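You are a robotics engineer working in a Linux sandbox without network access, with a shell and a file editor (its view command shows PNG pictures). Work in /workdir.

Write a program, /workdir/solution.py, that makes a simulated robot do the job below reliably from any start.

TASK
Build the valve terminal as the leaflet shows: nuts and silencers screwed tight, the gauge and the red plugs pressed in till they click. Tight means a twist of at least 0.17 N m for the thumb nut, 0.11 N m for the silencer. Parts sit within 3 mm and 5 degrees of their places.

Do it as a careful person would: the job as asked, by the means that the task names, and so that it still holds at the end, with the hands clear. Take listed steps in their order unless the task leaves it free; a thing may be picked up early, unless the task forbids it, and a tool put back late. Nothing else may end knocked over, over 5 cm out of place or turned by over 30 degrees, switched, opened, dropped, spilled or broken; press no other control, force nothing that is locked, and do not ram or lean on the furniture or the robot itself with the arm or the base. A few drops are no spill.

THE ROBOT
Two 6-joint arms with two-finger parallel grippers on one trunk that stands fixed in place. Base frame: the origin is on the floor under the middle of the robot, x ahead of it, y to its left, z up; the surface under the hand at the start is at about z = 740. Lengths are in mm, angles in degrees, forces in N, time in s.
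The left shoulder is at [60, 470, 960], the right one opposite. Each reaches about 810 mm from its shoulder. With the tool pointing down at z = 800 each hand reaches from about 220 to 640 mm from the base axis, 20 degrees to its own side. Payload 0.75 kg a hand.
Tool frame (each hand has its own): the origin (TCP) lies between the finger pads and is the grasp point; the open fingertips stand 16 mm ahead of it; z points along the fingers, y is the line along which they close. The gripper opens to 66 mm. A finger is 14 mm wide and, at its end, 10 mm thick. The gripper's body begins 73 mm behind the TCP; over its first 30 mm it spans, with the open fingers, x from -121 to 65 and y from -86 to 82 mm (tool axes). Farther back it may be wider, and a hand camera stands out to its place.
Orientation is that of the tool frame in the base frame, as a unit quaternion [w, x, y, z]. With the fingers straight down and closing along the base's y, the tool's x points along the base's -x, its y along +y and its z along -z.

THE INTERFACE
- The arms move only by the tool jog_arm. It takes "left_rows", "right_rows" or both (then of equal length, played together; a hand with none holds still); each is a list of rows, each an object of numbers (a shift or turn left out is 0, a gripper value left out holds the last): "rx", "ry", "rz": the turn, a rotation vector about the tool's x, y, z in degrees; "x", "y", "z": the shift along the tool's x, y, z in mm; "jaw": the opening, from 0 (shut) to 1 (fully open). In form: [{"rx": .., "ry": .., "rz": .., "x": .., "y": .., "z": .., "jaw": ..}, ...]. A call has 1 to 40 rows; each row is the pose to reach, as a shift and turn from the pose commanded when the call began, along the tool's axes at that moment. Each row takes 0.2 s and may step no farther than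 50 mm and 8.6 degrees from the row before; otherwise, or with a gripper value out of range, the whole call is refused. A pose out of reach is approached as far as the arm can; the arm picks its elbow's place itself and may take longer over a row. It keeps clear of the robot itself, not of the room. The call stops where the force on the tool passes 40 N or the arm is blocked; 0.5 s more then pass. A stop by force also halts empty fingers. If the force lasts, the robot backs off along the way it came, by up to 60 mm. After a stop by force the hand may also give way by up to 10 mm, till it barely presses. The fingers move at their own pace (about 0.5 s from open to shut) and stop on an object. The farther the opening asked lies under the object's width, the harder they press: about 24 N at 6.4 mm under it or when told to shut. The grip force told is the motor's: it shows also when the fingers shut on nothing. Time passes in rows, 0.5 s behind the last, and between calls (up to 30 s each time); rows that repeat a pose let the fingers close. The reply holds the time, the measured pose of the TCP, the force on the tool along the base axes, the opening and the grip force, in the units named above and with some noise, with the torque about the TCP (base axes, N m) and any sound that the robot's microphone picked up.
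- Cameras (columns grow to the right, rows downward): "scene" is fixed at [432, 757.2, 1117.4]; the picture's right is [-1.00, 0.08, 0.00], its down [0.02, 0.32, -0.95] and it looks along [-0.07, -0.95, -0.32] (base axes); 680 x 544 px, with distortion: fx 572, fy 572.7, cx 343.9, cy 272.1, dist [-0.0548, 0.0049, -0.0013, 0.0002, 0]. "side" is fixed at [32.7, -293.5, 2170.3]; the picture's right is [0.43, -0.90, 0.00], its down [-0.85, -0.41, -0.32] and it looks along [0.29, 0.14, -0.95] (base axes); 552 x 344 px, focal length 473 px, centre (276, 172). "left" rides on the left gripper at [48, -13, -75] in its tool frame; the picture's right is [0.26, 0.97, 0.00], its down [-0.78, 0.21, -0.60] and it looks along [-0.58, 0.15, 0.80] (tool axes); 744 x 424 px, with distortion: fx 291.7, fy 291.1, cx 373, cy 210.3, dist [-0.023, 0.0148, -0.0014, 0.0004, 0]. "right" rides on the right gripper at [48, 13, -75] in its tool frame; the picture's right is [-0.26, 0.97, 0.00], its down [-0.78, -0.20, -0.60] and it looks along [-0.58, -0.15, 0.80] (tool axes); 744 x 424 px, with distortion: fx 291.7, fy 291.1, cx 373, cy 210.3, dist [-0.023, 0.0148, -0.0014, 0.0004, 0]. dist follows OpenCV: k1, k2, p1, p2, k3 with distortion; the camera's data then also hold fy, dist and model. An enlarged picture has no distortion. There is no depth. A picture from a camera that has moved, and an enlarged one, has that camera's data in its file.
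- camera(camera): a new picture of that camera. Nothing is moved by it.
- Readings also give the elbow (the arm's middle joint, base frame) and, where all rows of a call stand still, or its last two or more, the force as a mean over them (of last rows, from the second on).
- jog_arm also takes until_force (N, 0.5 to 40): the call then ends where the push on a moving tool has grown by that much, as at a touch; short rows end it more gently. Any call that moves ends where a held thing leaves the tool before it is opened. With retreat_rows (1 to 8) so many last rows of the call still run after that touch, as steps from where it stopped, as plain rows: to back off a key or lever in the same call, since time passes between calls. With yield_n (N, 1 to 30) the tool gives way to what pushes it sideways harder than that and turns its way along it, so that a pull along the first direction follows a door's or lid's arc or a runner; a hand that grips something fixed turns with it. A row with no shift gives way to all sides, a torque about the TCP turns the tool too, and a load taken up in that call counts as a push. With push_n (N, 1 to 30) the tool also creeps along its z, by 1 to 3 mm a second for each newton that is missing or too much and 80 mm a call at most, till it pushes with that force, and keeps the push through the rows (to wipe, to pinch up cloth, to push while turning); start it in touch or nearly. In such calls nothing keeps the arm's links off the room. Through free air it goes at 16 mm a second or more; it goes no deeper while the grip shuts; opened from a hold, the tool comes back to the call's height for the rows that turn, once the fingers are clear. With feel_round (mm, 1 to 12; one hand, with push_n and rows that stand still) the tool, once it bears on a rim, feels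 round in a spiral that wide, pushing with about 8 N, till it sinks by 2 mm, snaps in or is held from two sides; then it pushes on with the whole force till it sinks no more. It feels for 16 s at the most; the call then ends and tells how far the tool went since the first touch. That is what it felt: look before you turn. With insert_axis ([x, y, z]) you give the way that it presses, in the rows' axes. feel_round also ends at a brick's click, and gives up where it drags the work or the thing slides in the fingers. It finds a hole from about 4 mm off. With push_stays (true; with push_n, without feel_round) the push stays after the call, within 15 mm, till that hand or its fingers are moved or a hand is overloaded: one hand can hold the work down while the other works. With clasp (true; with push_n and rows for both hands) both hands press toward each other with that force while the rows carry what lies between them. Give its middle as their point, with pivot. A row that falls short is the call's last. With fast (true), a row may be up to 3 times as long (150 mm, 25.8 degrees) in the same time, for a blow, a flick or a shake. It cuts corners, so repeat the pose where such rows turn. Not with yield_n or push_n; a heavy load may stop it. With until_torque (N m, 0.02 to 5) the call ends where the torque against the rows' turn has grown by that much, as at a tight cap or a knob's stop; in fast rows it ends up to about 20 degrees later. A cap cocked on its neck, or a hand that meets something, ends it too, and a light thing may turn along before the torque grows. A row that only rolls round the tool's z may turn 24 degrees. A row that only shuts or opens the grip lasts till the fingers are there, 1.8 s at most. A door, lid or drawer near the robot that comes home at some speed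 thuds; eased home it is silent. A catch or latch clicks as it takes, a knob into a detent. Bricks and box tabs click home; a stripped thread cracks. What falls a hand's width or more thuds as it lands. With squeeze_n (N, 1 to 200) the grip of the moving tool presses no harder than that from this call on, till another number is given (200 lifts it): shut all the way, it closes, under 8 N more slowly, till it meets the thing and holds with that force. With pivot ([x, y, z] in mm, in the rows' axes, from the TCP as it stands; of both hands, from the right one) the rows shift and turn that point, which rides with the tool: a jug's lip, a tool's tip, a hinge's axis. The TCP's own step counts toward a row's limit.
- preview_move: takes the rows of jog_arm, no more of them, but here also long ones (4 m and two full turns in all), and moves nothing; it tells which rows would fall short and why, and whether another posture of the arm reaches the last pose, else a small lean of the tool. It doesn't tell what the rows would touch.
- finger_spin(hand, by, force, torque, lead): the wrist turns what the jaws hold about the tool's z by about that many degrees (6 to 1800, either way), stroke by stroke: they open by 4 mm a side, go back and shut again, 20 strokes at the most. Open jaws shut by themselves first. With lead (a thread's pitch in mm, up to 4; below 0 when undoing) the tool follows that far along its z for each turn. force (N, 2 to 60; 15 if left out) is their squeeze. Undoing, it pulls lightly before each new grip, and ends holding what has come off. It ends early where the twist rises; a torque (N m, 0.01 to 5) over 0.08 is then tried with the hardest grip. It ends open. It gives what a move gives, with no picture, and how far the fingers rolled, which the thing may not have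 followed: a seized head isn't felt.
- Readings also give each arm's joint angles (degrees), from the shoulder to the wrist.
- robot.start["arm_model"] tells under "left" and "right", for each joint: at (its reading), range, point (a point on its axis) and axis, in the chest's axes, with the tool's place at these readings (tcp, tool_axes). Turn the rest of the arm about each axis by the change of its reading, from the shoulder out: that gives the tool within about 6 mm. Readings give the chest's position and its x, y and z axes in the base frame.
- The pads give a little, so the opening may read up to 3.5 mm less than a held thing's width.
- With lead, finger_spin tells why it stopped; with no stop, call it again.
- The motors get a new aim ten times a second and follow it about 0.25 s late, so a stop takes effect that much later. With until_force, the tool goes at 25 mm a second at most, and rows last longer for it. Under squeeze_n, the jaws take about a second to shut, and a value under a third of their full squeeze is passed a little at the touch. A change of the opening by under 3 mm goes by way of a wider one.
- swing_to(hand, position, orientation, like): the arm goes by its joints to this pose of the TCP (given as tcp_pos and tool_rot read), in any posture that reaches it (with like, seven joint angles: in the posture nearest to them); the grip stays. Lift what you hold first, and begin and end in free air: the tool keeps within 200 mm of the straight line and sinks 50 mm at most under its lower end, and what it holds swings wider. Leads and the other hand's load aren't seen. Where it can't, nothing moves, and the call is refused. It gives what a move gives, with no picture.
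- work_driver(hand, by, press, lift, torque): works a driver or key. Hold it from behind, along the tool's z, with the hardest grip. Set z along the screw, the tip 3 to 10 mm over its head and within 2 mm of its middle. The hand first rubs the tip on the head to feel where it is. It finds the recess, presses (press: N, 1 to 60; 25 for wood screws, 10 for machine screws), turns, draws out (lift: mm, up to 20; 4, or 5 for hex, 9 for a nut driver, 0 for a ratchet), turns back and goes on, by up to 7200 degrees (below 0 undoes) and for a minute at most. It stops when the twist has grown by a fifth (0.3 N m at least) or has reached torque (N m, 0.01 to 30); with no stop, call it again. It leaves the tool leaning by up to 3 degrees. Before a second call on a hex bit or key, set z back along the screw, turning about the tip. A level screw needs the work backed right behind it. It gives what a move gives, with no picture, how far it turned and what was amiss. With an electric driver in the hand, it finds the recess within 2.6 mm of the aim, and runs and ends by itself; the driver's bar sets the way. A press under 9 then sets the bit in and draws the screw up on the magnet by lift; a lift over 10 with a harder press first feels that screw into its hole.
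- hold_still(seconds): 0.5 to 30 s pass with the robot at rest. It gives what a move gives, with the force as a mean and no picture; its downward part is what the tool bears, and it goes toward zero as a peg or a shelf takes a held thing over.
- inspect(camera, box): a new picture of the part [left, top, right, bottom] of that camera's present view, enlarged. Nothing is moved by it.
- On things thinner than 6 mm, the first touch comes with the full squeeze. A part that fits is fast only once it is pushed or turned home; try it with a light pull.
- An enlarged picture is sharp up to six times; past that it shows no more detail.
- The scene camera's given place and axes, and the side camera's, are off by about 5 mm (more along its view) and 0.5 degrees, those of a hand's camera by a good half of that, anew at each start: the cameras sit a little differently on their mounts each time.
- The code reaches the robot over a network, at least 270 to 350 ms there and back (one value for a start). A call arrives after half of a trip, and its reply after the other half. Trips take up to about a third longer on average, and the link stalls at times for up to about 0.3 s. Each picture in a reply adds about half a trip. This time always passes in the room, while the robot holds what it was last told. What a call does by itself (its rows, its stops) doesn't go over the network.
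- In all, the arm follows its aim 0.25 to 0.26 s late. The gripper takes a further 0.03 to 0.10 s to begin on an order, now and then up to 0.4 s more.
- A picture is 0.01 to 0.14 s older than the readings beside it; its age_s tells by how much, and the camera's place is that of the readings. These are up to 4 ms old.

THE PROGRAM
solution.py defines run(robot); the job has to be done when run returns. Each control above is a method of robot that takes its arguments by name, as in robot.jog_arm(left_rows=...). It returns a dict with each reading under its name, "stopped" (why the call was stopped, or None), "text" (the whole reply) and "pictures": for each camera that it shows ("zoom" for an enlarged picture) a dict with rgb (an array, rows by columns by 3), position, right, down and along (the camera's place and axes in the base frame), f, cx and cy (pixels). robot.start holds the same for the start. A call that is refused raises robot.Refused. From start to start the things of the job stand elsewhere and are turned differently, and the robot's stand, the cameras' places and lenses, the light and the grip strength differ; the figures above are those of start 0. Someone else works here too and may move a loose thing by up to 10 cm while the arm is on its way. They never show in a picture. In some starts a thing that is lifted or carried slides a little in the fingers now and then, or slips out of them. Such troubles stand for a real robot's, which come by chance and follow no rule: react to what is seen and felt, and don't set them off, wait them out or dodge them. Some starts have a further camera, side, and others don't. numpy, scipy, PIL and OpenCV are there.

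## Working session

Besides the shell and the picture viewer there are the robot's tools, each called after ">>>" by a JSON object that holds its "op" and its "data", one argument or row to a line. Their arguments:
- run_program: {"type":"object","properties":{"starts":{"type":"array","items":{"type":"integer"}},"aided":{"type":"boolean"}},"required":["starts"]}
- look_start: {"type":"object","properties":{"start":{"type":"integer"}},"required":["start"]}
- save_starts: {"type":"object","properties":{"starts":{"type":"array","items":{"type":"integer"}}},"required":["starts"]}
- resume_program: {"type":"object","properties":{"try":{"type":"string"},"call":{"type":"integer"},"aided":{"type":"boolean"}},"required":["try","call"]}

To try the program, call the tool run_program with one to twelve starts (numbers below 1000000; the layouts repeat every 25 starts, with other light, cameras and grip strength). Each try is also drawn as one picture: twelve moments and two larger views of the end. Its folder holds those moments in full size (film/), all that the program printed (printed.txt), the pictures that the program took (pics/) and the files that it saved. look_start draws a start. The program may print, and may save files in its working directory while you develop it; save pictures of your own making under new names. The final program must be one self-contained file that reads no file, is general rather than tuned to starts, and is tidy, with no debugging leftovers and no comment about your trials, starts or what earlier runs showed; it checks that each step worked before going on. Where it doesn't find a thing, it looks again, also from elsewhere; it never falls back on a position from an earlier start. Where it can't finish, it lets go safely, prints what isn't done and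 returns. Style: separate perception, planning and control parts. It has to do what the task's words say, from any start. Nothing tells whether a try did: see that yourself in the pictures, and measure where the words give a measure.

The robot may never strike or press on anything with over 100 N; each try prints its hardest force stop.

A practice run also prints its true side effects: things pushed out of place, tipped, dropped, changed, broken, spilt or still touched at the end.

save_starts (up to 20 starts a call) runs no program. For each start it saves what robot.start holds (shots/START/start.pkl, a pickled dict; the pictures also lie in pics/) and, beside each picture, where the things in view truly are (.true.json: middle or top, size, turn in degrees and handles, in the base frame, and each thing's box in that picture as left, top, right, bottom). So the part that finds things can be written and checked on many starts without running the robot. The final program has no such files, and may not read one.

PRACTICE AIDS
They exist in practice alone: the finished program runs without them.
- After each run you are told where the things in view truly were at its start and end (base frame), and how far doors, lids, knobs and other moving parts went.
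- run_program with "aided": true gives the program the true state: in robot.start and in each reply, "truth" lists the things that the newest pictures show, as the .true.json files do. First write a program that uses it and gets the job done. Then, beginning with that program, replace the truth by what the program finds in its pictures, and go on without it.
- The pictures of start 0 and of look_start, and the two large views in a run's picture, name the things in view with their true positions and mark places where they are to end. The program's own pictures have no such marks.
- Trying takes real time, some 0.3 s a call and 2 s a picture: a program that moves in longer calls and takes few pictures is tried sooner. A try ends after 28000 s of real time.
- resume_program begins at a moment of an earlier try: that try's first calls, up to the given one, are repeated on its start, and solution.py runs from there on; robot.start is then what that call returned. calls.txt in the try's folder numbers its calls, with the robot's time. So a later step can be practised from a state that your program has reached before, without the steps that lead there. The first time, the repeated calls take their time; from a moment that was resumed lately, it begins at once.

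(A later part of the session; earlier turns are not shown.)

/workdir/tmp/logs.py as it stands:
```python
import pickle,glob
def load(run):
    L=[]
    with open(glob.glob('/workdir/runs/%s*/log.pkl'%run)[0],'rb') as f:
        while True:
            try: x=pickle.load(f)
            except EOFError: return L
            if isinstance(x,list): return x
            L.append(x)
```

>>> {"op": "run_program", "data": {
  "starts": [67,69,70,73,74,78,80,82,83,87,88,89],
  "aided": true
}}

```text
start 67: the program ran to its end; ended at 2312 s after 1237 calls; force stops 0; side effects: none; picture: runs/027_start67/film.png
truly, at the start (base frame, mm): solenoid valve middle [563.0, 33.0, 763.0], turned -139.0 degrees; solenoid valve middle [502.0, -30.0, 763.0], turned -82.0 degrees; blanking block middle [556.0, 142.0, 757.0], turned -162.0 degrees; solenoid valve middle [305.0, 123.0, 763.0], turned -173.0 degrees; solenoid valve middle [506.0, 218.0, 763.0], turned 168.0 degrees; clamp bar middle [627.0, -59.0, 745.0], turned -96.0 degrees; thumb nut middle [625.0, 181.0, 749.0], turned -106.0 degrees; silencer middle [663.0, -415.0, 762.0], turned 115.0 degrees; blanking plug middle [503.0, -162.0, 754.0], turned 14.0 degrees; thumb nut middle [546.0, -148.0, 749.0], turned -81.0 degrees; silencer middle [502.0, -529.0, 762.0], turned 72.0 degrees; blanking plug middle [667.0, -262.0, 754.0], turned -69.0 degrees; pressure gauge middle [517.0, -239.0, 757.0], turned 39.0 degrees
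truly, at the end (base frame, mm): solenoid valve middle [424.0, -66.0, 799.0], turned -90.0 degrees; solenoid valve middle [424.0, -10.0, 799.0], turned -90.0 degrees; blanking block middle [424.0, -38.0, 793.0], turned -90.0 degrees; solenoid valve middle [424.0, 18.0, 799.0], turned -90.0 degrees; solenoid valve middle [424.0, -94.0, 799.0], turned -90.0 degrees; clamp bar middle [414.0, -38.0, 811.0], turned -90.0 degrees; thumb nut middle [414.0, 52.0, 825.0], turned 157.0 degrees; silencer middle [358.0, -178.0, 792.0], turned 147.0 degrees; blanking plug middle [377.0, -38.0, 791.0], turned -19.0 degrees; thumb nut middle [414.0, -128.0, 826.0], turned 13.0 degrees; silencer middle [436.0, -178.0, 792.0], turned -170.0 degrees; blanking plug middle [353.0, -38.0, 791.0], turned -71.0 degrees; pressure gauge middle [397.0, -218.0, 785.0], turned -91.0 degrees; light sensor middle [604.0, 502.0, 770.0], turned -90.0 degrees; reflector middle [659.0, 502.0, 773.0], turned -90.0 degrees
The valve terminal is built.

start 69: the program ran to its end; ended at 2456 s after 1300 calls; force stops 0; side effects: none; picture: runs/027_start69/film.png
truly, at the start (base frame, mm): solenoid valve middle [607.0, 91.0, 763.0], turned 19.0 degrees; solenoid valve middle [454.0, 171.0, 763.0], turned 49.0 degrees; blanking block middle [439.0, 252.0, 757.0], turned 55.0 degrees; solenoid valve middle [612.0, 164.0, 763.0], turned 120.0 degrees; solenoid valve middle [358.0, 209.0, 763.0], turned 65.0 degrees; clamp bar middle [596.0, -107.0, 745.0], turned -70.0 degrees; thumb nut middle [540.0, -242.0, 749.0], turned 102.0 degrees; silencer middle [506.0, -162.0, 762.0], turned 114.0 degrees; blanking plug middle [572.0, -409.0, 754.0], turned 126.0 degrees;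 thumb nut middle [500.0, -57.0, 749.0], turned -99.0 degrees; silencer middle [727.0, -349.0, 762.0], turned -117.0 degrees; blanking plug middle [480.0, -480.0, 754.0], turned 178.0 degrees; pressure gauge middle [347.0, -322.0, 757.0], turned -59.0 degrees
truly, at the end (base frame, mm): solenoid valve middle [424.0, -66.0, 799.0], turned -90.0 degrees; solenoid valve middle [424.0, -10.0, 799.0], turned -91.0 degrees; blanking block middle [424.0, -38.0, 793.0], turned -89.0 degrees; solenoid valve middle [424.0, 18.0, 799.0], turned -91.0 degrees; solenoid valve middle [424.0, -94.0, 799.0], turned -90.0 degrees; clamp bar middle [413.0, -38.0, 811.0], turned -90.0 degrees; thumb nut middle [414.0, -128.0, 825.0], turned 148.0 degrees; silencer middle [436.0, -178.0, 792.0], turned -126.0 degrees; blanking plug middle [353.0, -38.0, 791.0], turned 108.0 degrees; thumb nut middle [414.0, 52.0, 825.0], turned -15.0 degrees; silencer middle [358.0, -178.0, 792.0], turned -58.0 degrees; blanking plug middle [377.0, -38.0, 791.0], turned 150.0 degrees; pressure gauge middle [397.0, -218.0, 785.0], turned -90.0 degrees; light sensor middle [604.0, 502.0, 770.0], turned -90.0 degrees; reflector middle [659.0, 502.0, 773.0], turned -90.0 degrees
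Trouble with the thumb nut on the right stud: the thumb nut can't be grasped where it lies.
Trouble with the thumb nut on the right stud: the thumb nut can't be grasped where it lies.
Trouble with the thumb nut on the right stud: the thumb nut can't be grasped where it lies.
Trouble with the thumb nut on the right stud: the fingers did not shut on the thumb nut as they should.
The valve terminal is built.

start 70: the program ran to its end; ended at 2262 s after 1231 calls; force stops 1, the hardest at 40 N; side effects: none; picture: runs/027_start70/film.png
truly, at the start (base frame, mm): solenoid valve middle [513.0, 208.0, 763.0], turned 120.0 degrees; solenoid valve middle [490.0, 133.0, 763.0], turned 31.0 degrees; blanking block middle [616.0, 255.0, 757.0], turned -110.0 degrees; solenoid valve middle [349.0, 175.0, 763.0], turned 81.0 degrees; solenoid valve middle [416.0, 207.0, 763.0], turned 176.0 degrees; clamp bar middle [573.0, -8.0, 745.0], turned 79.0 degrees; thumb nut middle [534.0, -258.0, 749.0], turned -86.0 degrees; silencer middle [359.0, -537.0, 762.0], turned 6.0 degrees; blanking plug middle [326.0, -241.0, 754.0], turned 173.0 degrees; thumb nut middle [583.0, -157.0, 749.0], turned 41.0 degrees; silencer middle [488.0, -530.0, 762.0], turned -75.0 degrees; blanking plug middle [516.0, -30.0, 754.0], turned 70.0 degrees; pressure gauge middle [337.0, -347.0, 757.0], turned -165.0 degrees
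truly, at the end (base frame, mm): solenoid valve middle [424.0, -66.0, 799.0], turned -90.0 degrees; solenoid valve middle [424.0, -10.0, 799.0], turned -90.0 degrees; blanking block middle [424.0, -38.0, 793.0], turned -90.0 degrees; solenoid valve middle [424.0, 18.0, 799.0], turned -90.0 degrees; solenoid valve middle [424.0, -94.0, 799.0], turned -89.0 degrees; clamp bar middle [414.0, -38.0, 811.0], turned 90.0 degrees; thumb nut middle [414.0, -128.0, 826.0], turned 67.0 degrees; silencer middle [358.0, -178.0, 792.0], turned 24.0 degrees; blanking plug middle [377.0, -38.0, 791.0], turned 159.0 degrees; thumb nut middle [414.0, 52.0, 825.0], turned -71.0 degrees; silencer middle [436.0, -178.0, 792.0], turned 46.0 degrees; blanking plug middle [353.0, -38.0, 791.0], turned 39.0 degrees; pressure gauge middle [397.0, -218.0, 785.0], turned -91.0 degrees; light sensor middle [604.0, 502.0, 770.0], turned -90.0 degrees; reflector middle [659.0, 502.0, 773.0], turned -90.0 degrees
The valve terminal is built.

start 73: the program ran to its end; ended at 896 s after 338 calls; force stops 0; side effects: none; picture: runs/027_start73/film.png
truly, at the start (base frame, mm): solenoid valve middle [539.0, 80.0, 763.0], turned 15.0 degrees; solenoid valve middle [538.0, 247.0, 763.0], turned -163.0 degrees; blanking block middle [499.0, -15.0, 757.0], turned -3.0 degrees; solenoid valve middle [374.0, 229.0, 763.0], turned 144.0 degrees; solenoid valve middle [636.0, 209.0, 763.0], turned -93.0 degrees; clamp bar middle [604.0, -19.0, 745.0], turned -98.0 degrees; thumb nut middle [533.0, -92.0, 749.0], turned 116.0 degrees; silencer middle [591.0, -266.0, 762.0], turned 78.0 degrees; blanking plug middle [431.0, -471.0, 754.0], turned 126.0 degrees; thumb nut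 middle [515.0, -219.0, 749.0], turned 77.0 degrees; silencer middle [601.0, -462.0, 762.0], turned -113.0 degrees; blanking plug middle [561.0, -179.0, 754.0], turned -69.0 degrees; pressure gauge middle [347.0, -352.0, 757.0], turned 171.0 degrees
truly, at the end (base frame, mm): solenoid valve middle [539.0, 79.0, 763.0], turned 16.0 degrees; solenoid valve middle [424.0, -10.0, 799.0], turned -90.0 degrees; blanking block middle [499.0, -15.0, 757.0], turned -3.0 degrees; solenoid valve middle [424.0, 19.0, 799.0], turned -90.0 degrees; solenoid valve middle [636.0, 209.0, 763.0], turned -93.0 degrees; clamp bar middle [604.0, -19.0, 745.0], turned -98.0 degrees; thumb nut middle [533.0, -92.0, 749.0], turned 116.0 degrees; silencer middle [591.0, -266.0, 762.0], turned 78.0 degrees; blanking plug middle [431.0, -471.0, 754.0], turned 126.0 degrees; thumb nut middle [515.0, -219.0, 749.0], turned 77.0 degrees; silencer middle [601.0, -462.0, 762.0], turned -113.0 degrees; blanking plug middle [561.0, -179.0, 754.0], turned -69.0 degrees; pressure gauge middle [347.0, -352.0, 757.0], turned 171.0 degrees; light sensor middle [603.0, 502.0, 770.0], turned -90.0 degrees; reflector middle [659.0, 502.0, 773.0], turned -90.0 degrees
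Trouble with the blue valve on place 4: the left fingers met something on their way down.
Trouble with the blue valve on place 4: the left fingers met something on their way down.
Trouble with the blue valve on place 4: the left fingers met something on their way down.
Trouble with the blue valve on place 4: the left fingers met something on their way down.
Trouble with the blue valve on place 4: the left fingers met something on their way down.
Trouble with the blue valve on place 4: the left fingers met something on their way down.
Trouble with the blue valve on place 4: the left fingers met something on their way down.
Stopped: 7 attempts at the blue valve on place 4 have failed.
Not done: the blue valve on place 4.
Not done: the orange valve on place 5.
Not done: the blanking block on place 3.
Not done: the clamp bar over the studs.
Not done: the thumb nut on the left stud.
Not done: the thumb nut on the right stud.
Not done: the silencer in the far exhaust.
Not done: the silencer in the near exhaust.
Not done: the gauge in its port.
Not done: the red plug in the far port of the blanked place.
Not done: the red plug in the near port of the blanked place.

start 74: the program ran to its end; ended at 2249 s after 1172 calls; force stops 1, the hardest at 40 N; side effects: none; picture: runs/027_start74/film.png
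truly, at the start (base frame, mm): solenoid valve middle [599.0, -69.0, 763.0], turned -126.0 degrees; solenoid valve middle [334.0, 140.0, 763.0], turned -9.0 degrees; blanking block middle [684.0, 173.0, 757.0], turned -43.0 degrees; solenoid valve middle [405.0, 165.0, 763.0], turned 42.0 degrees; solenoid valve middle [569.0, 79.0, 763.0], turned 25.0 degrees; clamp bar middle [482.0, 22.0, 745.0], turned -78.0 degrees; thumb nut middle [642.0, -347.0, 749.0], turned 179.0 degrees; silencer middle [330.0, -433.0, 762.0], turned 91.0 degrees; blanking plug middle [698.0, -416.0, 754.0], turned -95.0 degrees; thumb nut middle [508.0, -120.0, 749.0], turned -94.0 degrees; silencer middle [608.0, -470.0, 762.0], turned -158.0 degrees; blanking plug middle [533.0, -163.0, 754.0], turned 80.0 degrees; pressure gauge middle [524.0, -294.0, 757.0], turned -7.0 degrees
truly, at the end (base frame, mm): solenoid valve middle [424.0, -82.0, 799.0], turned -90.0 degrees; solenoid valve middle [424.0, -110.0, 799.0], turned -90.0 degrees; blanking block middle [424.0, -138.0, 793.0], turned -90.0 degrees; solenoid valve middle [424.0, -166.0, 799.0], turned -90.0 degrees; solenoid valve middle [425.0, -194.0, 799.0], turned -90.0 degrees; clamp bar middle [414.0, -139.0, 811.0], turned -90.0 degrees; thumb nut middle [414.0, -228.0, 825.0], turned -95.0 degrees; silencer middle [436.0, -278.0, 792.0], turned -166.0 degrees; blanking plug middle [353.0, -138.0, 791.0], turned -64.0 degrees; thumb nut middle [414.0, -48.0, 825.0], turned -57.0 degrees; silencer middle [358.0, -278.0, 792.0], turned -169.0 degrees; blanking plug middle [377.0, -138.0, 791.0], turned 50.0 degrees; pressure gauge middle [397.0, -318.0, 785.0], turned -90.0 degrees; light sensor middle [603.0, 402.0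, 770.0], turned -90.0 degrees; reflector middle [659.0, 402.0, 773.0], turned -90.0 degrees
The valve terminal is built.

start 78: the program ran to its end; ended at 2184 s after 1165 calls; force stops 1, the hardest at 40 N; side effects: none; picture: runs/027_start78/film.png
truly, at the start (base frame, mm): solenoid valve middle [446.0, 131.0, 763.0], turned -74.0 degrees; solenoid valve middle [506.0, -75.0, 763.0], turned 158.0 degrees; blanking block middle [645.0, 274.0, 757.0], turned 42.0 degrees; solenoid valve middle [491.0, 207.0, 763.0], turned -134.0 degrees; solenoid valve middle [372.0, 249.0, 763.0], turned -47.0 degrees; clamp bar middle [584.0, 68.0, 745.0], turned 116.0 degrees; thumb nut middle [568.0, -248.0, 749.0], turned -24.0 degrees; silencer middle [332.0, -307.0, 762.0], turned 151.0 degrees; blanking plug middle [374.0, -412.0, 754.0], turned -164.0 degrees; thumb nut middle [515.0, -208.0, 749.0], turned 102.0 degrees; silencer middle [731.0, -384.0, 762.0], turned 124.0 degrees; blanking plug middle [323.0, -80.0, 754.0], turned -92.0 degrees; pressure gauge middle [569.0, -97.0, 757.0], turned 69.0 degrees
truly, at the end (base frame, mm): solenoid valve middle [424.0, 18.0, 799.0], turned -90.0 degrees; solenoid valve middle [424.0, -10.0, 799.0], turned -89.0 degrees; blanking block middle [424.0, -38.0, 793.0], turned -90.0 degrees; solenoid valve middle [424.0, -66.0, 799.0], turned -90.0 degrees; solenoid valve middle [424.0, -94.0, 799.0], turned -91.0 degrees; clamp bar middle [414.0, -39.0, 811.0], turned 90.0 degrees; thumb nut middle [414.0, 52.0, 825.0], turned 169.0 degrees; silencer middle [436.0, -178.0, 792.0], turned -94.0 degrees; blanking plug middle [377.0, -38.0, 791.0], turned -149.0 degrees; thumb nut middle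 [414.0, -128.0, 825.0], turned 174.0 degrees; silencer middle [358.0, -178.0, 792.0], turned -175.0 degrees; blanking plug middle [353.0, -38.0, 791.0], turned -62.0 degrees; pressure gauge middle [397.0, -218.0, 785.0], turned -91.0 degrees; light sensor middle [604.0, 502.0, 770.0], turned -90.0 degrees; reflector middle [659.0, 502.0, 773.0], turned -90.0 degrees
The valve terminal is built.

start 80: the program ran to its end; ended at 2047 s after 1092 calls; force stops 1, the hardest at 40 N; side effects: none; picture: runs/027_start80/film.png
truly, at the start (base frame, mm): solenoid valve middle [331.0, 195.0, 763.0], turned -38.0 degrees; solenoid valve middle [342.0, 111.0, 763.0], turned 154.0 degrees; blanking block middle [536.0, 244.0, 757.0], turned -44.0 degrees; solenoid valve middle [634.0, 159.0, 763.0], turned -96.0 degrees; solenoid valve middle [469.0, 123.0, 763.0], turned 155.0 degrees; clamp bar middle [523.0, -90.0, 745.0], turned 122.0 degrees; thumb nut middle [281.0, -397.0, 749.0], turned -73.0 degrees; silencer middle [428.0, -363.0, 762.0], turned 105.0 degrees; blanking plug middle [363.0, -521.0, 754.0], turned -117.0 degrees; thumb nut middle [516.0, -232.0, 749.0], turned 77.0 degrees; silencer middle [267.0, -281.0, 762.0], turned -65.0 degrees; blanking plug middle [385.0, -339.0, 754.0], turned -97.0 degrees; pressure gauge middle [285.0, -486.0, 757.0], turned 177.0 degrees
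truly, at the end (base frame, mm): solenoid valve middle [373.0, -32.0, 799.0], turned -90.0 degrees; solenoid valve middle [374.0, -60.0, 799.0], turned -91.0 degrees; blanking block middle [374.0, -88.0, 793.0], turned -91.0 degrees; solenoid valve middle [374.0, -116.0, 799.0], turned -90.0 degrees; solenoid valve middle [374.0, -144.0, 799.0], turned -90.0 degrees; clamp bar middle [364.0, -88.0, 811.0], turned 90.0 degrees; thumb nut middle [364.0, -178.0, 825.0], turned -59.0 degrees; silencer middle [308.0, -228.0, 792.0], turned 68.0 degrees; blanking plug middle [303.0, -88.0, 791.0], turned -138.0 degrees; thumb nut middle [364.0, 2.0, 825.0], turned 68.0 degrees; silencer middle [386.0, -228.0, 792.0], turned 86.0 degrees; blanking plug middle [327.0, -88.0, 791.0], turned -129.0 degrees; pressure gauge middle [347.0, -268.0, 785.0], turned -91.0 degrees; light sensor middle [554.0, 452.0, 770.0], turned -90.0 degrees; reflector middle [609.0, 452.0, 773.0], turned -90.0 degrees; side guide middle [637.0, 526.0, 749.0], turned 0.0 degrees
The valve terminal is built.

start 82: the program ran to its end; ended at 2026 s after 1118 calls; force stops 1, the hardest at 40 N; side effects: none; picture: runs/027_start82/film.png
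truly, at the start (base frame, mm): solenoid valve middle [676.0, 257.0, 763.0], turned -120.0 degrees; solenoid valve middle [347.0, 158.0, 763.0], turned 170.0 degrees; blanking block middle [458.0, 190.0, 757.0], turned 45.0 degrees; solenoid valve middle [448.0, 264.0, 763.0], turned -25.0 degrees; solenoid valve middle [397.0, 180.0, 763.0], turned 179.0 degrees; clamp bar middle [584.0, 91.0, 745.0], turned -47.0 degrees; thumb nut middle [317.0, 37.0, 749.0], turned -149.0 degrees; silencer middle [507.0, -80.0, 762.0], turned 109.0 degrees; blanking plug middle [387.0, -522.0, 754.0], turned 85.0 degrees; thumb nut middle [574.0, -110.0, 749.0], turned -166.0 degrees; silencer middle [400.0, -296.0, 762.0], turned -171.0 degrees; blanking plug middle [316.0, -268.0, 754.0], turned -150.0 degrees; pressure gauge middle [562.0, -205.0, 757.0], turned 75.0 degrees
truly, at the end (base frame, mm): solenoid valve middle [424.0, -66.0, 799.0], turned -90.0 degrees; solenoid valve middle [424.0, -9.0, 799.0], turned -90.0 degrees; blanking block middle [424.0, -38.0, 793.0], turned -91.0 degrees; solenoid valve middle [424.0, 18.0, 799.0], turned -90.0 degrees; solenoid valve middle [424.0, -94.0, 799.0], turned -89.0 degrees; clamp bar middle [413.0, -38.0, 811.0], turned -90.0 degrees; thumb nut middle [414.0, 52.0, 825.0], turned 31.0 degrees; silencer middle [358.0, -178.0, 792.0], turned 123.0 degrees; blanking plug middle [353.0, -38.0, 791.0], turned 87.0 degrees; thumb nut middle [414.0, -128.0, 825.0], turned -116.0 degrees; silencer middle [436.0, -178.0, 792.0], turned -68.0 degrees; blanking plug middle [377.0, -38.0, 791.0], turned -177.0 degrees; pressure gauge middle [397.0, -218.0, 785.0], turned -90.0 degrees; light sensor middle [603.0, 502.0, 770.0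], turned -90.0 degrees; reflector middle [659.0, 502.0, 773.0], turned -90.0 degrees
The valve terminal is built.

start 83: the program ran to its end; ended at 2717 s after 1338 calls; force stops 0; side effects: none; picture: runs/027_start83/film.png
truly, at the start (base frame, mm): solenoid valve middle [309.0, 215.0, 763.0], turned 6.0 degrees; solenoid valve middle [419.0, 241.0, 763.0], turned -146.0 degrees; blanking block middle [520.0, -2.0, 757.0], turned 118.0 degrees; solenoid valve middle [384.0, 148.0, 763.0], turned -108.0 degrees; solenoid valve middle [464.0, -89.0, 763.0], turned 131.0 degrees; clamp bar middle [549.0, 139.0, 745.0], turned -105.0 degrees; thumb nut middle [643.0, -462.0, 749.0], turned 110.0 degrees; silencer middle [357.0, -557.0, 762.0], turned 171.0 degrees; blanking plug middle [274.0, -474.0, 754.0], turned 30.0 degrees; thumb nut middle [456.0, -148.0, 749.0], turned -149.0 degrees; silencer middle [455.0, -319.0, 750.0], turned -86.0 degrees; blanking plug middle [541.0, -338.0, 754.0], turned 25.0 degrees; pressure gauge middle [504.0, -249.0, 757.0], turned -40.0 degrees; leaflet middle [743.0, -209.0, 873.0], turned -94.0 degrees
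truly, at the end (base frame, mm): solenoid valve middle [374.0, -116.0, 799.0], turned -90.0 degrees; solenoid valve middle [374.0, -60.0, 799.0], turned -91.0 degrees; blanking block middle [374.0, -88.0, 793.0], turned -91.0 degrees; solenoid valve middle [374.0, -32.0, 799.0], turned -90.0 degrees; solenoid valve middle [374.0, -144.0, 799.0], turned -91.0 degrees; clamp bar middle [364.0, -88.0, 811.0], turned -90.0 degrees; thumb nut middle [364.0, -178.0, 826.0], turned -86.0 degrees; silencer middle [386.0, -228.0, 792.0], turned -51.0 degrees; blanking plug middle [303.0, -88.0, 791.0], turned 63.0 degrees; thumb nut middle [364.0, 2.0, 825.0], turned -167.0 degrees; silencer middle [308.0, -228.0, 792.0], turned 55.0 degrees; blanking plug middle [327.0, -88.0, 791.0], turned -8.0 degrees; pressure gauge middle [347.0, -268.0, 785.0], turned -90.0 degrees; light sensor middle [554.0, 452.0, 770.0], turned -90.0 degrees; reflector middle [609.0, 452.0, 773.0], turned -90.0 degrees; side guide middle [637.0, 526.0, 749.0], turned 0.0 degrees
Trouble with the blue valve on place 1: the left arm did not get where it should (stopped in row 8 (left hand): the held thing left the tool; the commanded pose is now the measured one).
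Trouble with the green valve on place 2: the left arm did not get where it should (stopped in row 8 (left hand): the held thing left the tool; the commanded pose is now the measured one).
Trouble with the blue valve on place 4: the blue valve can't be grasped where it lies.
Trouble with the blue valve on place 4: the blue valve can't be grasped where it lies.
Trouble with the blue valve on place 4: the blue valve can't be grasped where it lies.
Trouble with the blue valve on place 4: the blue valve can't be grasped where it lies.
Trouble with the red plug in the far port of the blanked place: the red plug in the far port of the blanked place does not sit right.
Trouble with the red plug in the near port of the blanked place: the red plug in the near port of the blanked place does not sit right.
The valve terminal is built.

start 87: the program ran to its end; ended at 1809 s after 1093 calls; force stops 0; side effects: none; picture: runs/027_start87/film.png
truly, at the start (base frame, mm): solenoid valve middle [462.0, 115.0, 763.0], turned 174.0 degrees; solenoid valve middle [321.0, -62.0, 763.0], turned -176.0 degrees; blanking block middle [401.0, 178.0, 757.0], turned 143.0 degrees; solenoid valve middle [552.0, 202.0, 763.0], turned 68.0 degrees; solenoid valve middle [638.0, 145.0, 763.0], turned 171.0 degrees; clamp bar middle [570.0, 32.0, 745.0], turned -89.0 degrees; thumb nut middle [522.0, -246.0, 749.0], turned 10.0 degrees; silencer middle [514.0, -164.0, 762.0], turned -177.0 degrees; blanking plug middle [613.0, -515.0, 754.0], turned 132.0 degrees; thumb nut middle [535.0, -118.0, 749.0], turned 98.0 degrees; silencer middle [597.0, -360.0, 762.0], turned 163.0 degrees; blanking plug middle [559.0, -247.0, 754.0], turned 166.0 degrees; pressure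 gauge middle [491.0, -319.0, 758.0], turned 89.0 degrees
truly, at the end (base frame, mm): solenoid valve middle [424.0, -116.0, 799.0], turned -89.0 degrees; solenoid valve middle [425.0, -60.0, 799.0], turned -89.0 degrees; blanking block middle [424.0, -88.0, 793.0], turned -90.0 degrees; solenoid valve middle [424.0, -31.0, 799.0], turned -90.0 degrees; solenoid valve middle [424.0, -144.0, 799.0], turned -88.0 degrees; clamp bar middle [486.0, -649.0, 745.0], turned 120.0 degrees; thumb nut middle [522.0, -246.0, 749.0], turned 10.0 degrees; silencer middle [514.0, -164.0, 762.0], turned -177.0 degrees; blanking plug middle [613.0, -515.0, 754.0], turned 132.0 degrees; thumb nut middle [535.0, -118.0, 749.0], turned 98.0 degrees; silencer middle [597.0, -360.0, 762.0], turned 163.0 degrees; blanking plug middle [559.0, -247.0, 754.0], turned 166.0 degrees; pressure gauge middle [491.0, -319.0, 758.0], turned 89.0 degrees; light sensor middle [603.0, 452.0, 770.0], turned -90.0 degrees; reflector middle [659.0, 452.0, 773.0], turned -90.0 degrees
Trouble with the orange valve on place 5: the left arm did not get where it should (stopped in row 8 (left hand): the held thing left the tool; the commanded pose is now the measured one).
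Trouble with the clamp bar over the studs: the clamp bar is not where it was.
Trouble with the clamp bar over the studs: the right arm did not get where it should (stopped in row 1 (right hand): the held thing left the tool; the commanded pose is now the measured one).
Trouble with the clamp bar over the studs: the clamp bar over the studs does not sit right.
Trouble with the clamp bar over the studs: the fingers did not shut on the clamp bar as they should.
Trouble with the clamp bar over the studs: the fingers did not shut on the clamp bar as they should.
Trouble with the clamp bar over the studs: the fingers did not shut on the clamp bar as they should.
Trouble with the clamp bar over the studs: the clamp bar does not go in.
Stopped: 7 attempts at the clamp bar over the studs have failed.
Not done: the clamp bar over the studs.
Not done: the thumb nut on the left stud.
Not done: the thumb nut on the right stud.
Not done: the silencer in the far exhaust.
Not done: the silencer in the near exhaust.
Not done: the gauge in its port.
Not done: the red plug in the far port of the blanked place.
Not done: the red plug in the near port of the blanked place.

start 88: the program ran to its end; ended at 2655 s after 1419 calls; force stops 0; side effects: none; picture: runs/027_start88/film.png
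truly, at the start (base frame, mm): solenoid valve middle [505.0, -73.0, 763.0], turned 144.0 degrees; solenoid valve middle [381.0, 137.0, 763.0], turned 120.0 degrees; blanking block middle [345.0, 217.0, 757.0], turned -25.0 degrees; solenoid valve middle [651.0, 183.0, 763.0], turned -133.0 degrees; solenoid valve middle [472.0, 118.0, 763.0], turned -65.0 degrees; clamp bar middle [600.0, -30.0, 745.0], turned 85.0 degrees; thumb nut middle [636.0, -350.0, 749.0], turned -175.0 degrees; silencer middle [654.0, -499.0, 762.0], turned -139.0 degrees; blanking plug middle [495.0, -142.0, 754.0], turned -150.0 degrees; thumb nut middle [636.0, -257.0, 749.0], turned 118.0 degrees; silencer middle [342.0, -385.0, 762.0], turned -70.0 degrees; blanking plug middle [494.0, -171.0, 746.0], turned 105.0 degrees; pressure gauge middle [541.0, -302.0, 757.0], turned -101.0 degrees
truly, at the end (base frame, mm): solenoid valve middle [424.0, -31.0, 799.0], turned -90.0 degrees; solenoid valve middle [424.0, -60.0, 799.0], turned -91.0 degrees; blanking block middle [425.0, -87.0, 793.0], turned -90.0 degrees; solenoid valve middle [424.0, -115.0, 799.0], turned -90.0 degrees; solenoid valve middle [424.0, -143.0, 799.0], turned -90.0 degrees; clamp bar middle [414.0, -87.0, 811.0], turned 90.0 degrees; thumb nut middle [414.0, 2.0, 825.0], turned -144.0 degrees; silencer middle [358.0, -228.0, 792.0], turned -156.0 degrees; blanking plug middle [377.0, -88.0, 791.0], turned -134.0 degrees; thumb nut middle [414.0, -178.0, 825.0], turned -155.0 degrees; silencer middle [436.0, -228.0, 792.0], turned 49.0 degrees; blanking plug middle [353.0, -88.0, 791.0], turned 180.0 degrees; pressure gauge middle [397.0, -268.0, 785.0], turned -92.0 degrees; light sensor middle [603.0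, 452.0, 770.0], turned -90.0 degrees; reflector middle [659.0, 452.0, 773.0], turned -90.0 degrees
Trouble with the red plug in the far port of the blanked place: the red plug in the far port of the blanked place does not sit right.
Trouble with the red plug in the near port of the blanked place: the fingers did not shut on the red plug as they should.
The valve terminal is built.

start 89: the program ran to its end; ended at 2161 s after 1075 calls; force stops 0; side effects: none; picture: runs/027_start89/film.png
truly, at the start (base frame, mm): solenoid valve middle [450.0, 174.0, 763.0], turned -87.0 degrees; solenoid valve middle [737.0, 171.0, 763.0], turned 58.0 degrees; blanking block middle [468.0, 240.0, 757.0], turned 133.0 degrees; solenoid valve middle [376.0, 221.0, 763.0], turned -20.0 degrees; solenoid valve middle [622.0, 26.0, 763.0], turned 113.0 degrees; clamp bar middle [553.0, -52.0, 745.0], turned 94.0 degrees; thumb nut middle [577.0, 199.0, 749.0], turned -22.0 degrees; silencer middle [512.0, -274.0, 762.0], turned -114.0 degrees; blanking plug middle [366.0, -478.0, 754.0], turned 180.0 degrees; thumb nut middle [330.0, -331.0, 749.0], turned 107.0 degrees; silencer middle [344.0, -418.0, 762.0], turned 165.0 degrees; blanking plug middle [387.0, -515.0, 754.0], turned 165.0 degrees; pressure gauge middle [599.0, -272.0, 757.0], turned 35.0 degrees
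truly, at the end (base frame, mm): solenoid valve middle [424.0, -66.0, 799.0], turned -89.0 degrees; solenoid valve middle [424.0, -10.0, 799.0], turned -90.0 degrees; blanking block middle [424.0, -38.0, 793.0], turned -89.0 degrees; solenoid valve middle [424.0, 18.0, 799.0], turned -90.0 degrees; solenoid valve middle [424.0, -94.0, 799.0], turned -91.0 degrees; clamp bar middle [414.0, -38.0, 811.0], turned 90.0 degrees; thumb nut middle [414.0, 52.0, 825.0], turned -172.0 degrees; silencer middle [436.0, -178.0, 792.0], turned 9.0 degrees; blanking plug middle [366.0, -478.0, 754.0], turned 180.0 degrees; thumb nut middle [414.0, -128.0, 826.0], turned -116.0 degrees; silencer middle [358.0, -178.0, 792.0], turned 167.0 degrees; blanking plug middle [387.0, -515.0, 754.0], turned 165.0 degrees; pressure gauge middle [631.0, -326.0, 757.0], turned 26.0 degrees; light sensor middle [604.0, 502.0, 770.0], turned -90.0 degrees; reflector middle [659.0, 502.0, 773.0], turned -90.0 degrees
Trouble with the gauge in its port: the gauge is not where it was.
Trouble with the gauge in its port: the gauge can't be grasped where it lies.
Trouble with the gauge in its port: the gauge can't be grasped where it lies.
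Trouble with the gauge in its port: the gauge can't be grasped where it lies.
Trouble with the gauge in its port: the gauge can't be grasped where it lies.
Trouble with the gauge in its port: the gauge can't be grasped where it lies.
Trouble with the gauge in its port: the gauge can't be grasped where it lies.
Stopped: 7 attempts at the gauge in its port have failed.
Not done: the gauge in its port.
Not done: the red plug in the far port of the blanked place.
Not done: the red plug in the near port of the blanked place.
```

```bash
cd /workdir; cat nt; grep -n "DONE\|TROUBLE" runs/027_start73/notes.txt | cut -c1-150; ./nt 027_start73 150 215 "fit|TEXT|match" | cut -c1-230
```

```text
#!/bin/bash
# nt RUN from to [pattern to drop]
awk -v a=$2 -v b=$3 '{n=substr($1,2)+0; if ($1 ~ /^\[[0-9]+$/) on=(n>=a && n<=b); if (on) print}' /workdir/runs/$1*/notes.txt | grep -v -E "${4:-steer|match|arrive|fit|held|so far: [0-9]*, the hardest at [0-9]* N$}" | sed 's/  */ /g; s/\[ /[/g; s/ \]/]/g' | cut -c1-230
79:[90 223] DONE the blue valve on place 1
123:[137 296] DONE the green valve on place 2
133:[149 319] TROUBLE the blue valve on place 4 the left fingers met something on their way down
156:[180 412] TROUBLE the blue valve on place 4 the left fingers met something on their way down
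179:[211 511] TROUBLE the blue valve on place 4 the left fingers met something on their way down
202:[242 608] TROUBLE the blue valve on place 4 the left fingers met something on their way down
225:[273 707] TROUBLE the blue valve on place 4 the left fingers met something on their way down
248:[304 798] TROUBLE the blue valve on place 4 the left fingers met something on their way down
272:[336 886] TROUBLE the blue valve on place 4 the left fingers met something on their way down
[169 373] leaflet [796.51 -133.91 739.75] -8.65 0.78
[169 373] stock [('blue valve', 534.0, 77.0, 762.0), ('orange valve', 631.0, 207.0, 762.0), ('clamp bar', 601.0, -19.0, 745.0), ('blanking block', 495.0, -16.0, 756.0), ('gauge', 342.0, -351.0, 757.0), ('silencer', 586.0, -268.0, 
[172 400] truth loose left blue valve [-5.78 -1.78 -1.31] yaw 0.26 tilt 0.19 0 [539.0, 80.0, 763.0] 15.0
[172 400] seen blue valve [1.05 0.53 -0.75 -0.02 -0.19 0.26] -1.08
[172 400] pick left 6.39 [0. 5.7 35.77 114.93 -114.93 22.86] 54 66.0 [527.65 76.97 775.86] [0.37 0.1 -0.92]
[176 408] arrive [-0.04 0.02 -0.03 0.28 -0.03 -0.15] [-0.06 -0.12 0.2 0.18 -0.24 0.14] [-0.21 0.36 0.12 0.36 0.04 -0.06]
[177 409] steer [0.5 -0.18 0.23 0.04 -0.2 0.11]
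[178 410] steer [1.2 -0.94 0.36 -0.56 0.18 0.23]
[179 411] steer [0.1 3.19 -4.5 0.29 0.74 0.44]
[180 412] steer [1.74 5.22 -2.47 0.58 0.94 -0.3]
[180 412] TROUBLE the blue valve on place 4 the left fingers met something on their way down
[200 467] leaflet [796.51 -130.71 739.75] -7.65 0.76
[200 467] stock [('blue valve', 534.0, 78.0, 762.0), ('orange valve', 631.0, 207.0, 762.0), ('clamp bar', 601.0, -21.0, 745.0), ('blanking block', 496.0, -16.0, 756.0), ('gauge', 343.0, -352.0, 757.0), ('silencer', 586.0, -267.0, 
[203 499] truth loose left blue valve [-5.79 -1.7 -1.] yaw 0.06 tilt 0.32 0 [539.0, 80.0, 763.0] 15.0
[203 499] seen blue valve [0.29 0.42 -0.43 0.13 -0.29 -2.44] -0.84
[203 499] pick left 6.4 [0. 5.7 35.77 114.93 -114.93 22.86] 54 66.0 [527.67 77.05 775.94] [0.37 0.1 -0.92]
[207 507] arrive [-0.12 0.17 -0.14 0.14 -0.02 0.06] [-0.04 -0.06 0.07 0.12 -0.14 -0.09] [-0.19 0.42 -0.01 0.3 0.14 -0.29]
[208 508] steer [0.91 -0.22 0.33 -0.08 -0.18 0.22]
[209 509] steer [0.44 -0.85 0.55 -0.16 0.06 -0.4]
[210 510] steer [0.9 0.95 -3.62 -0.09 0.06 -0.15]
[211 511] steer [0.24 4.03 -4.21 0.38 0.45 0.21]
[211 511] TROUBLE the blue valve on place 4 the left fingers met something on their way down
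```

```bash
cd /workdir && grep -A5 "calibration" runs/027_start73/notes.txt | head -8; ./nt 027_start73 0 150 "steer|TEXT|match|fit|arrive|stock" | cut -c1-200; for r in runs/027_*; do echo $r $(grep -A3 "] calibration" $r/notes.txt | sed -n '2p;4p' | tr -d '\n'); done; cat tmp/pics.py
```

```text
[23 73] calibration [[ 1.88  0.55 -0.47 -4.22  0.4   0.28]
 [ 1.55  0.88 -1.24  0.22  0.08  0.03]
 [ 0.19  0.39 -0.43 -0.75  2.13  2.  ]
 [-2.11  1.25 -0.06  0.24 -0.    0.04]
 [17.41 21.63  0.04 -0.    0.   -0.22]]
[42 124] leaflet [ 796.78 -133.77  740.04] -9.22 0.78
[23 73] calibration [[1.88 0.55 -0.47 -4.22 0.4 0.28]
 [1.55 0.88 -1.24 0.22 0.08 0.03]
 [0.19 0.39 -0.43 -0.75 2.13 2.]
 [-2.11 1.25 -0.06 0.24 -0. 0.04]
 [17.41 21.63 0.04 -0. 0. -0.22]]
[42 124] leaflet [796.78 -133.77 740.04] -9.22 0.78
[45 157] truth loose left blue valve [-3.46 -0.07 -0.27] yaw 0.14 tilt 0.34 0 [374.0, 229.0, 763.0] 144.0
[45 157] seen blue valve [-0.41 0.04 0.01 0.01 -0.34 -0.86] -0.11
[45 157] pick left 1.53 [0. 2.87 32.72 119.27 -119.27 15.7] 54 66.0 [372.72 227.06 772.88] [-0.21 0.15 -0.97]
[56 172] lowered [0.86 0.91 0.25 0.56 -0.17 -0.9]
[57 174] gripped 53.8 54 [0.09 -1.24 0.29 0.77 -0.19 -0.73]
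[61 178] truth held left blue valve [-2.13 -0.61 -0.39] yaw -0.29 tilt 1.59 1 [373.0, 228.0, 824.0] 145.0
[61 178] held [0.76 0.12 -0.31 -0.26 -0.75 -0.54]
[65 187] truth held left blue valve [-5.66 -0.26 -0.25] yaw -0.76 tilt 0.25 1 [419.0, 18.0, 829.0] -90.0
[65 187] held [0.11 -0.41 -0.26 -0.23 -0.04 -0.02]
[78 204] set 3.31 [-0.67 -0.15 -3.31 0.78 -0.19 0.1]
[82 209] set on -0.6 [0.26 0.21 0.6 0.53 -0.42 0.13]
[90 223] truth seat left blue valve [-6.28 -0.77 -0.62] yaw -0.52 tilt 0.26 0 [424.0, 19.0, 799.0] -90.0
[90 223] check the blue valve on place 1 0.0 [0.19 0.25 -0.04 -0.01 0.22 -0.16]
[90 223] DONE the blue valve on place 1
[93 231] truth loose left green valve [-3.78 -0.77 -1.24] yaw -0.37 tilt 0.41 0 [538.0, 247.0, 763.0] -163.0
[93 231] seen green valve [1.15 -1.03 -0.95 -0.14 -0.38 1.63] -1.12
[93 231] pick left 3.0 [0. 2.87 32.72 119.27 -119.27 15.7] 54 66.0 [537.06 246.83 772.92] [-0.25 -0.08 -0.97]
[103 246] lowered [0.22 -0.54 0.33 0.26 -0.16 -0.15]
[104 248] gripped 53.5 54 [-0.03 0.59 0.33 0.23 0.23 -0.09]
[108 252] truth held left green valve [-2.78 -0.72 -2.24] yaw -0.26 tilt 1.24 0 [538.0, 248.0, 826.0] -163.0
[108 252] held [0.57 -0.5 -0.94 -0.2 -0.16 -0.03]
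[111 259] truth held left green valve [-6.79 0.8 -0.95] yaw -0.83 tilt 0.26 1 [422.0, -10.0, 869.0] -90.0
[111 259] held [-0.09 -0.02 0.11 -0.27 -0.17 -0.27]
[123 275] set 3.73 [-0.4 0.13 -3.73 0.41 -0.25 -0.11]
[130 283] set on -1.94 [-0.26 1.69 1.94 0.99 -0.17 0.36]
[137 296] truth seat left green valve [-6.5 -0.17 -0.65] yaw -0.46 tilt 0.85 0 [424.0, -10.0, 799.0] -90.0
[137 296] check the green valve on place 2 0.0 [0.03 -0.13 0.12 0.5 0.75 -0.11]
[137 296] DONE the green valve on place 2
[141 306] truth loose left blue valve [-5.51 -1.8 -1.03] yaw -0.01 tilt 0.28 0 [539.0, 80.0, 763.0] 15.0
[141 306] seen blue valve [0.4 -0.48 -0.74 0.08 -0.27 -0.01] -0.85
[141 306] pick left 6.4 [0. 5.7 35.77 114.93 -114.93 22.86] 54 66.0 [527.93 76.96 775.92] [0.37 0.1 -0.92]
[149 319] TROUBLE the blue valve on place 4 the left fingers met something on their way down
runs/027_start67 [ 1.98 1.01 -2.83 -0.02 -0.1 -0.1 ] [-0.57 -2.64 -1.9 0.28 -0.14 -0.12]
runs/027_start69 [ 0.04 0.52 -5.25 0.07 0.07 0.06] [-1.84 1.11 -1.76 -0.42 -0.03 0. ]
runs/027_start70 [-1.35 0.53 -3.57 0.33 -0.05 0. ] [-1.47 0.69 -0.06 0.08 -0.04 -0.01]
runs/027_start73 [ 1.55 0.88 -1.24 0.22 0.08 0.03] [-2.11 1.25 -0.06 0.24 -0. 0.04]
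runs/027_start74 [ 0.47 -1.76 -3.3 -0.01 -0.19 -0.15] [ -2.01 2.19 -2.01 0.12 -0.06 0. ]
runs/027_start78 [-2.5 1.44 1.64 0.32 -0.03 0.04] [-0.01 -1.32 0.45 0.09 0.25 0.18]
runs/027_start80 [ 1.55 5.18 -1.5 -0.01 0.05 0.01] [ -1.04 0.83 -3.15 0.08 -0.03 0. ]
runs/027_start82 [ 0.67 -0.86 4.34 -0. -0.16 -0.12] [-1.16 -1.17 -1.18 0.08 -0.08 -0.06]
runs/027_start83 [ 2.06 0.57 -1.03 0.02 -0.11 -0.11] [ -1.04 1. 1.46 -0.01 0.19 0.15]
runs/027_start87 [ 1.51 1.2 3.54 -0.12 0.06 0.05] [ -1.79 0.16 0.83 0.3 -0.15 -0.1 ]
runs/027_start88 [ 0.1 -1.89 -5.53 0.38 -0.04 -0.04] [ 1.55 -0.03 -2.29 0.33 0.05 0.01]
runs/027_start89 [ 0.57 2.67 0.07 0.3 -0.03 -0.04] [ 0.86 -2.17 -3.99 0.17 -0.04 -0.02]
import sys,cv2,numpy as np
sys.path.insert(0,'/workdir/tmp'); from logs import load
# pics.py OUT RUN:call,call ...
ims=[]
for spec in sys.argv[2:]:
    run,calls=spec.split(':'); L=load(run)
    for n in map(int,calls.split(',')):
        for k,p in L[n][2]['pictures'].items():
            im=cv2.resize(cv2.imdecode(p['png'],1),(558,318),interpolation=cv2.INTER_AREA); cv2.putText(im,'%s %d'%(run,n),(4,16),0,0.5,(0,255,255),1); ims.append(im)
    del L
while len(ims)%3: ims.append(0*ims[0])
cv2.imwrite(sys.argv[1],np.vstack([np.hstack(ims[i:i+3]) for i in range(0,len(ims),3)]))
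```

```bash
cd /workdir && cat tmp/show.py; ./py tmp/show.py 027_start73 143 152 left | cut -c1-200; ls runs/027_start73/film; ./py tmp/pics.py tmp/o.png 027_start73:140,141,171,172
```

```text
import sys,pickle,numpy as np
sys.path.insert(0,'/workdir/tmp')
from logs import load
L=load(sys.argv[1]); h=sys.argv[4] if len(sys.argv)>4 else 'right'
f=lambda v:' '.join('%g'%x for x in v)
for n in range(int(sys.argv[2]),min(len(L),int(sys.argv[3])+1)):
    name,kw,r=L[n]
    if isinstance(r,str): print(n,name,r); continue
    if name in('camera','inspect'): continue
    rows=kw.get(h+'_rows',[])
    print(n,name[:3],len(rows) or '',' '.join('%s%.3g'%(k,v) for k,v in {**(rows[0] if rows else {}),**(rows[-1] if rows else {})}.items() if abs(v)>.05 or k=='jaw'),' '.join('%s=%s'%(k,v) for k,v in kw.items() if 'rows' not in k and name!='swing_to'),'|',f(r[h+'_tcp_pos']),'F',f(r[h+'_force']),'T',f(r[h+'_wrist_torque']),'w',r[h+'_gripper_width'],'q5',r[h+'_joint angles'][-1],r.get('heard') or '')
143 jog 3 x-7.35 y-3.88 z21 rx0.547 ry0.119 rz-0.138  | 531 84.9 807.1 F -0.8 0.8 4.7 T 0.23 0.34 0.16 w 65.9 q5 -111.0 
144 swi    | 534.8 82.4 820.3 F -1.4 0.1 -7.5 T -0.27 -0.28 -0.07 w 65.9 q5 -111.8 
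145 swi    | 531.5 83.3 809.3 F 3.9 -2.7 5.4 T 0.23 0.3 0.16 w 65.9 q5 -110.8 
146 swi    | 530.9 83.4 796.1 F 2.8 -2.2 4.8 T 0.21 0.3 0.13 w 65.9 q5 -110.6 
147 swi    | 528.8 85.6 781.7 F -13.4 12.4 7 T 0.03 0.82 0.01 w 65.9 q5 -110.4 
148 swi    | 532.2 79.6 782.7 F 2.3 -3.6 8.7 T 0.13 0.9 0.07 w 65.9 q5 -109.2 
149 swi    | 532.2 79.5 782.7 F 2.1 -3.6 11.3 T -0.22 1.22 0.05 w 65.9 q5 -108.3 
150 jog 8 x28 y16.7 z-80.5 rx-4.09 ry0.992 rz-0.823  | 530.6 77.6 829.8 F -0.4 0.4 -8.1 T -0.24 -0.3 -0.13 w 65.9 q5 -110.4 
151 jog 33 x-76.6 y-114 z-227 rx61.7 ry1.57 rz-153 jaw1  | 352.3 149.4 1016.8 F 15.1 -13.1 2.2 T -0.18 -0.35 0.13 w 65.9 q5 43.0 
00_0s.png
01_36s.png
02_66s.png
03_94s.png
04_157s.png
05_198s.png
06_264s.png
07_329s.png
08_423s.png
09_561s.png
10_737s.png
11_896s.png
```

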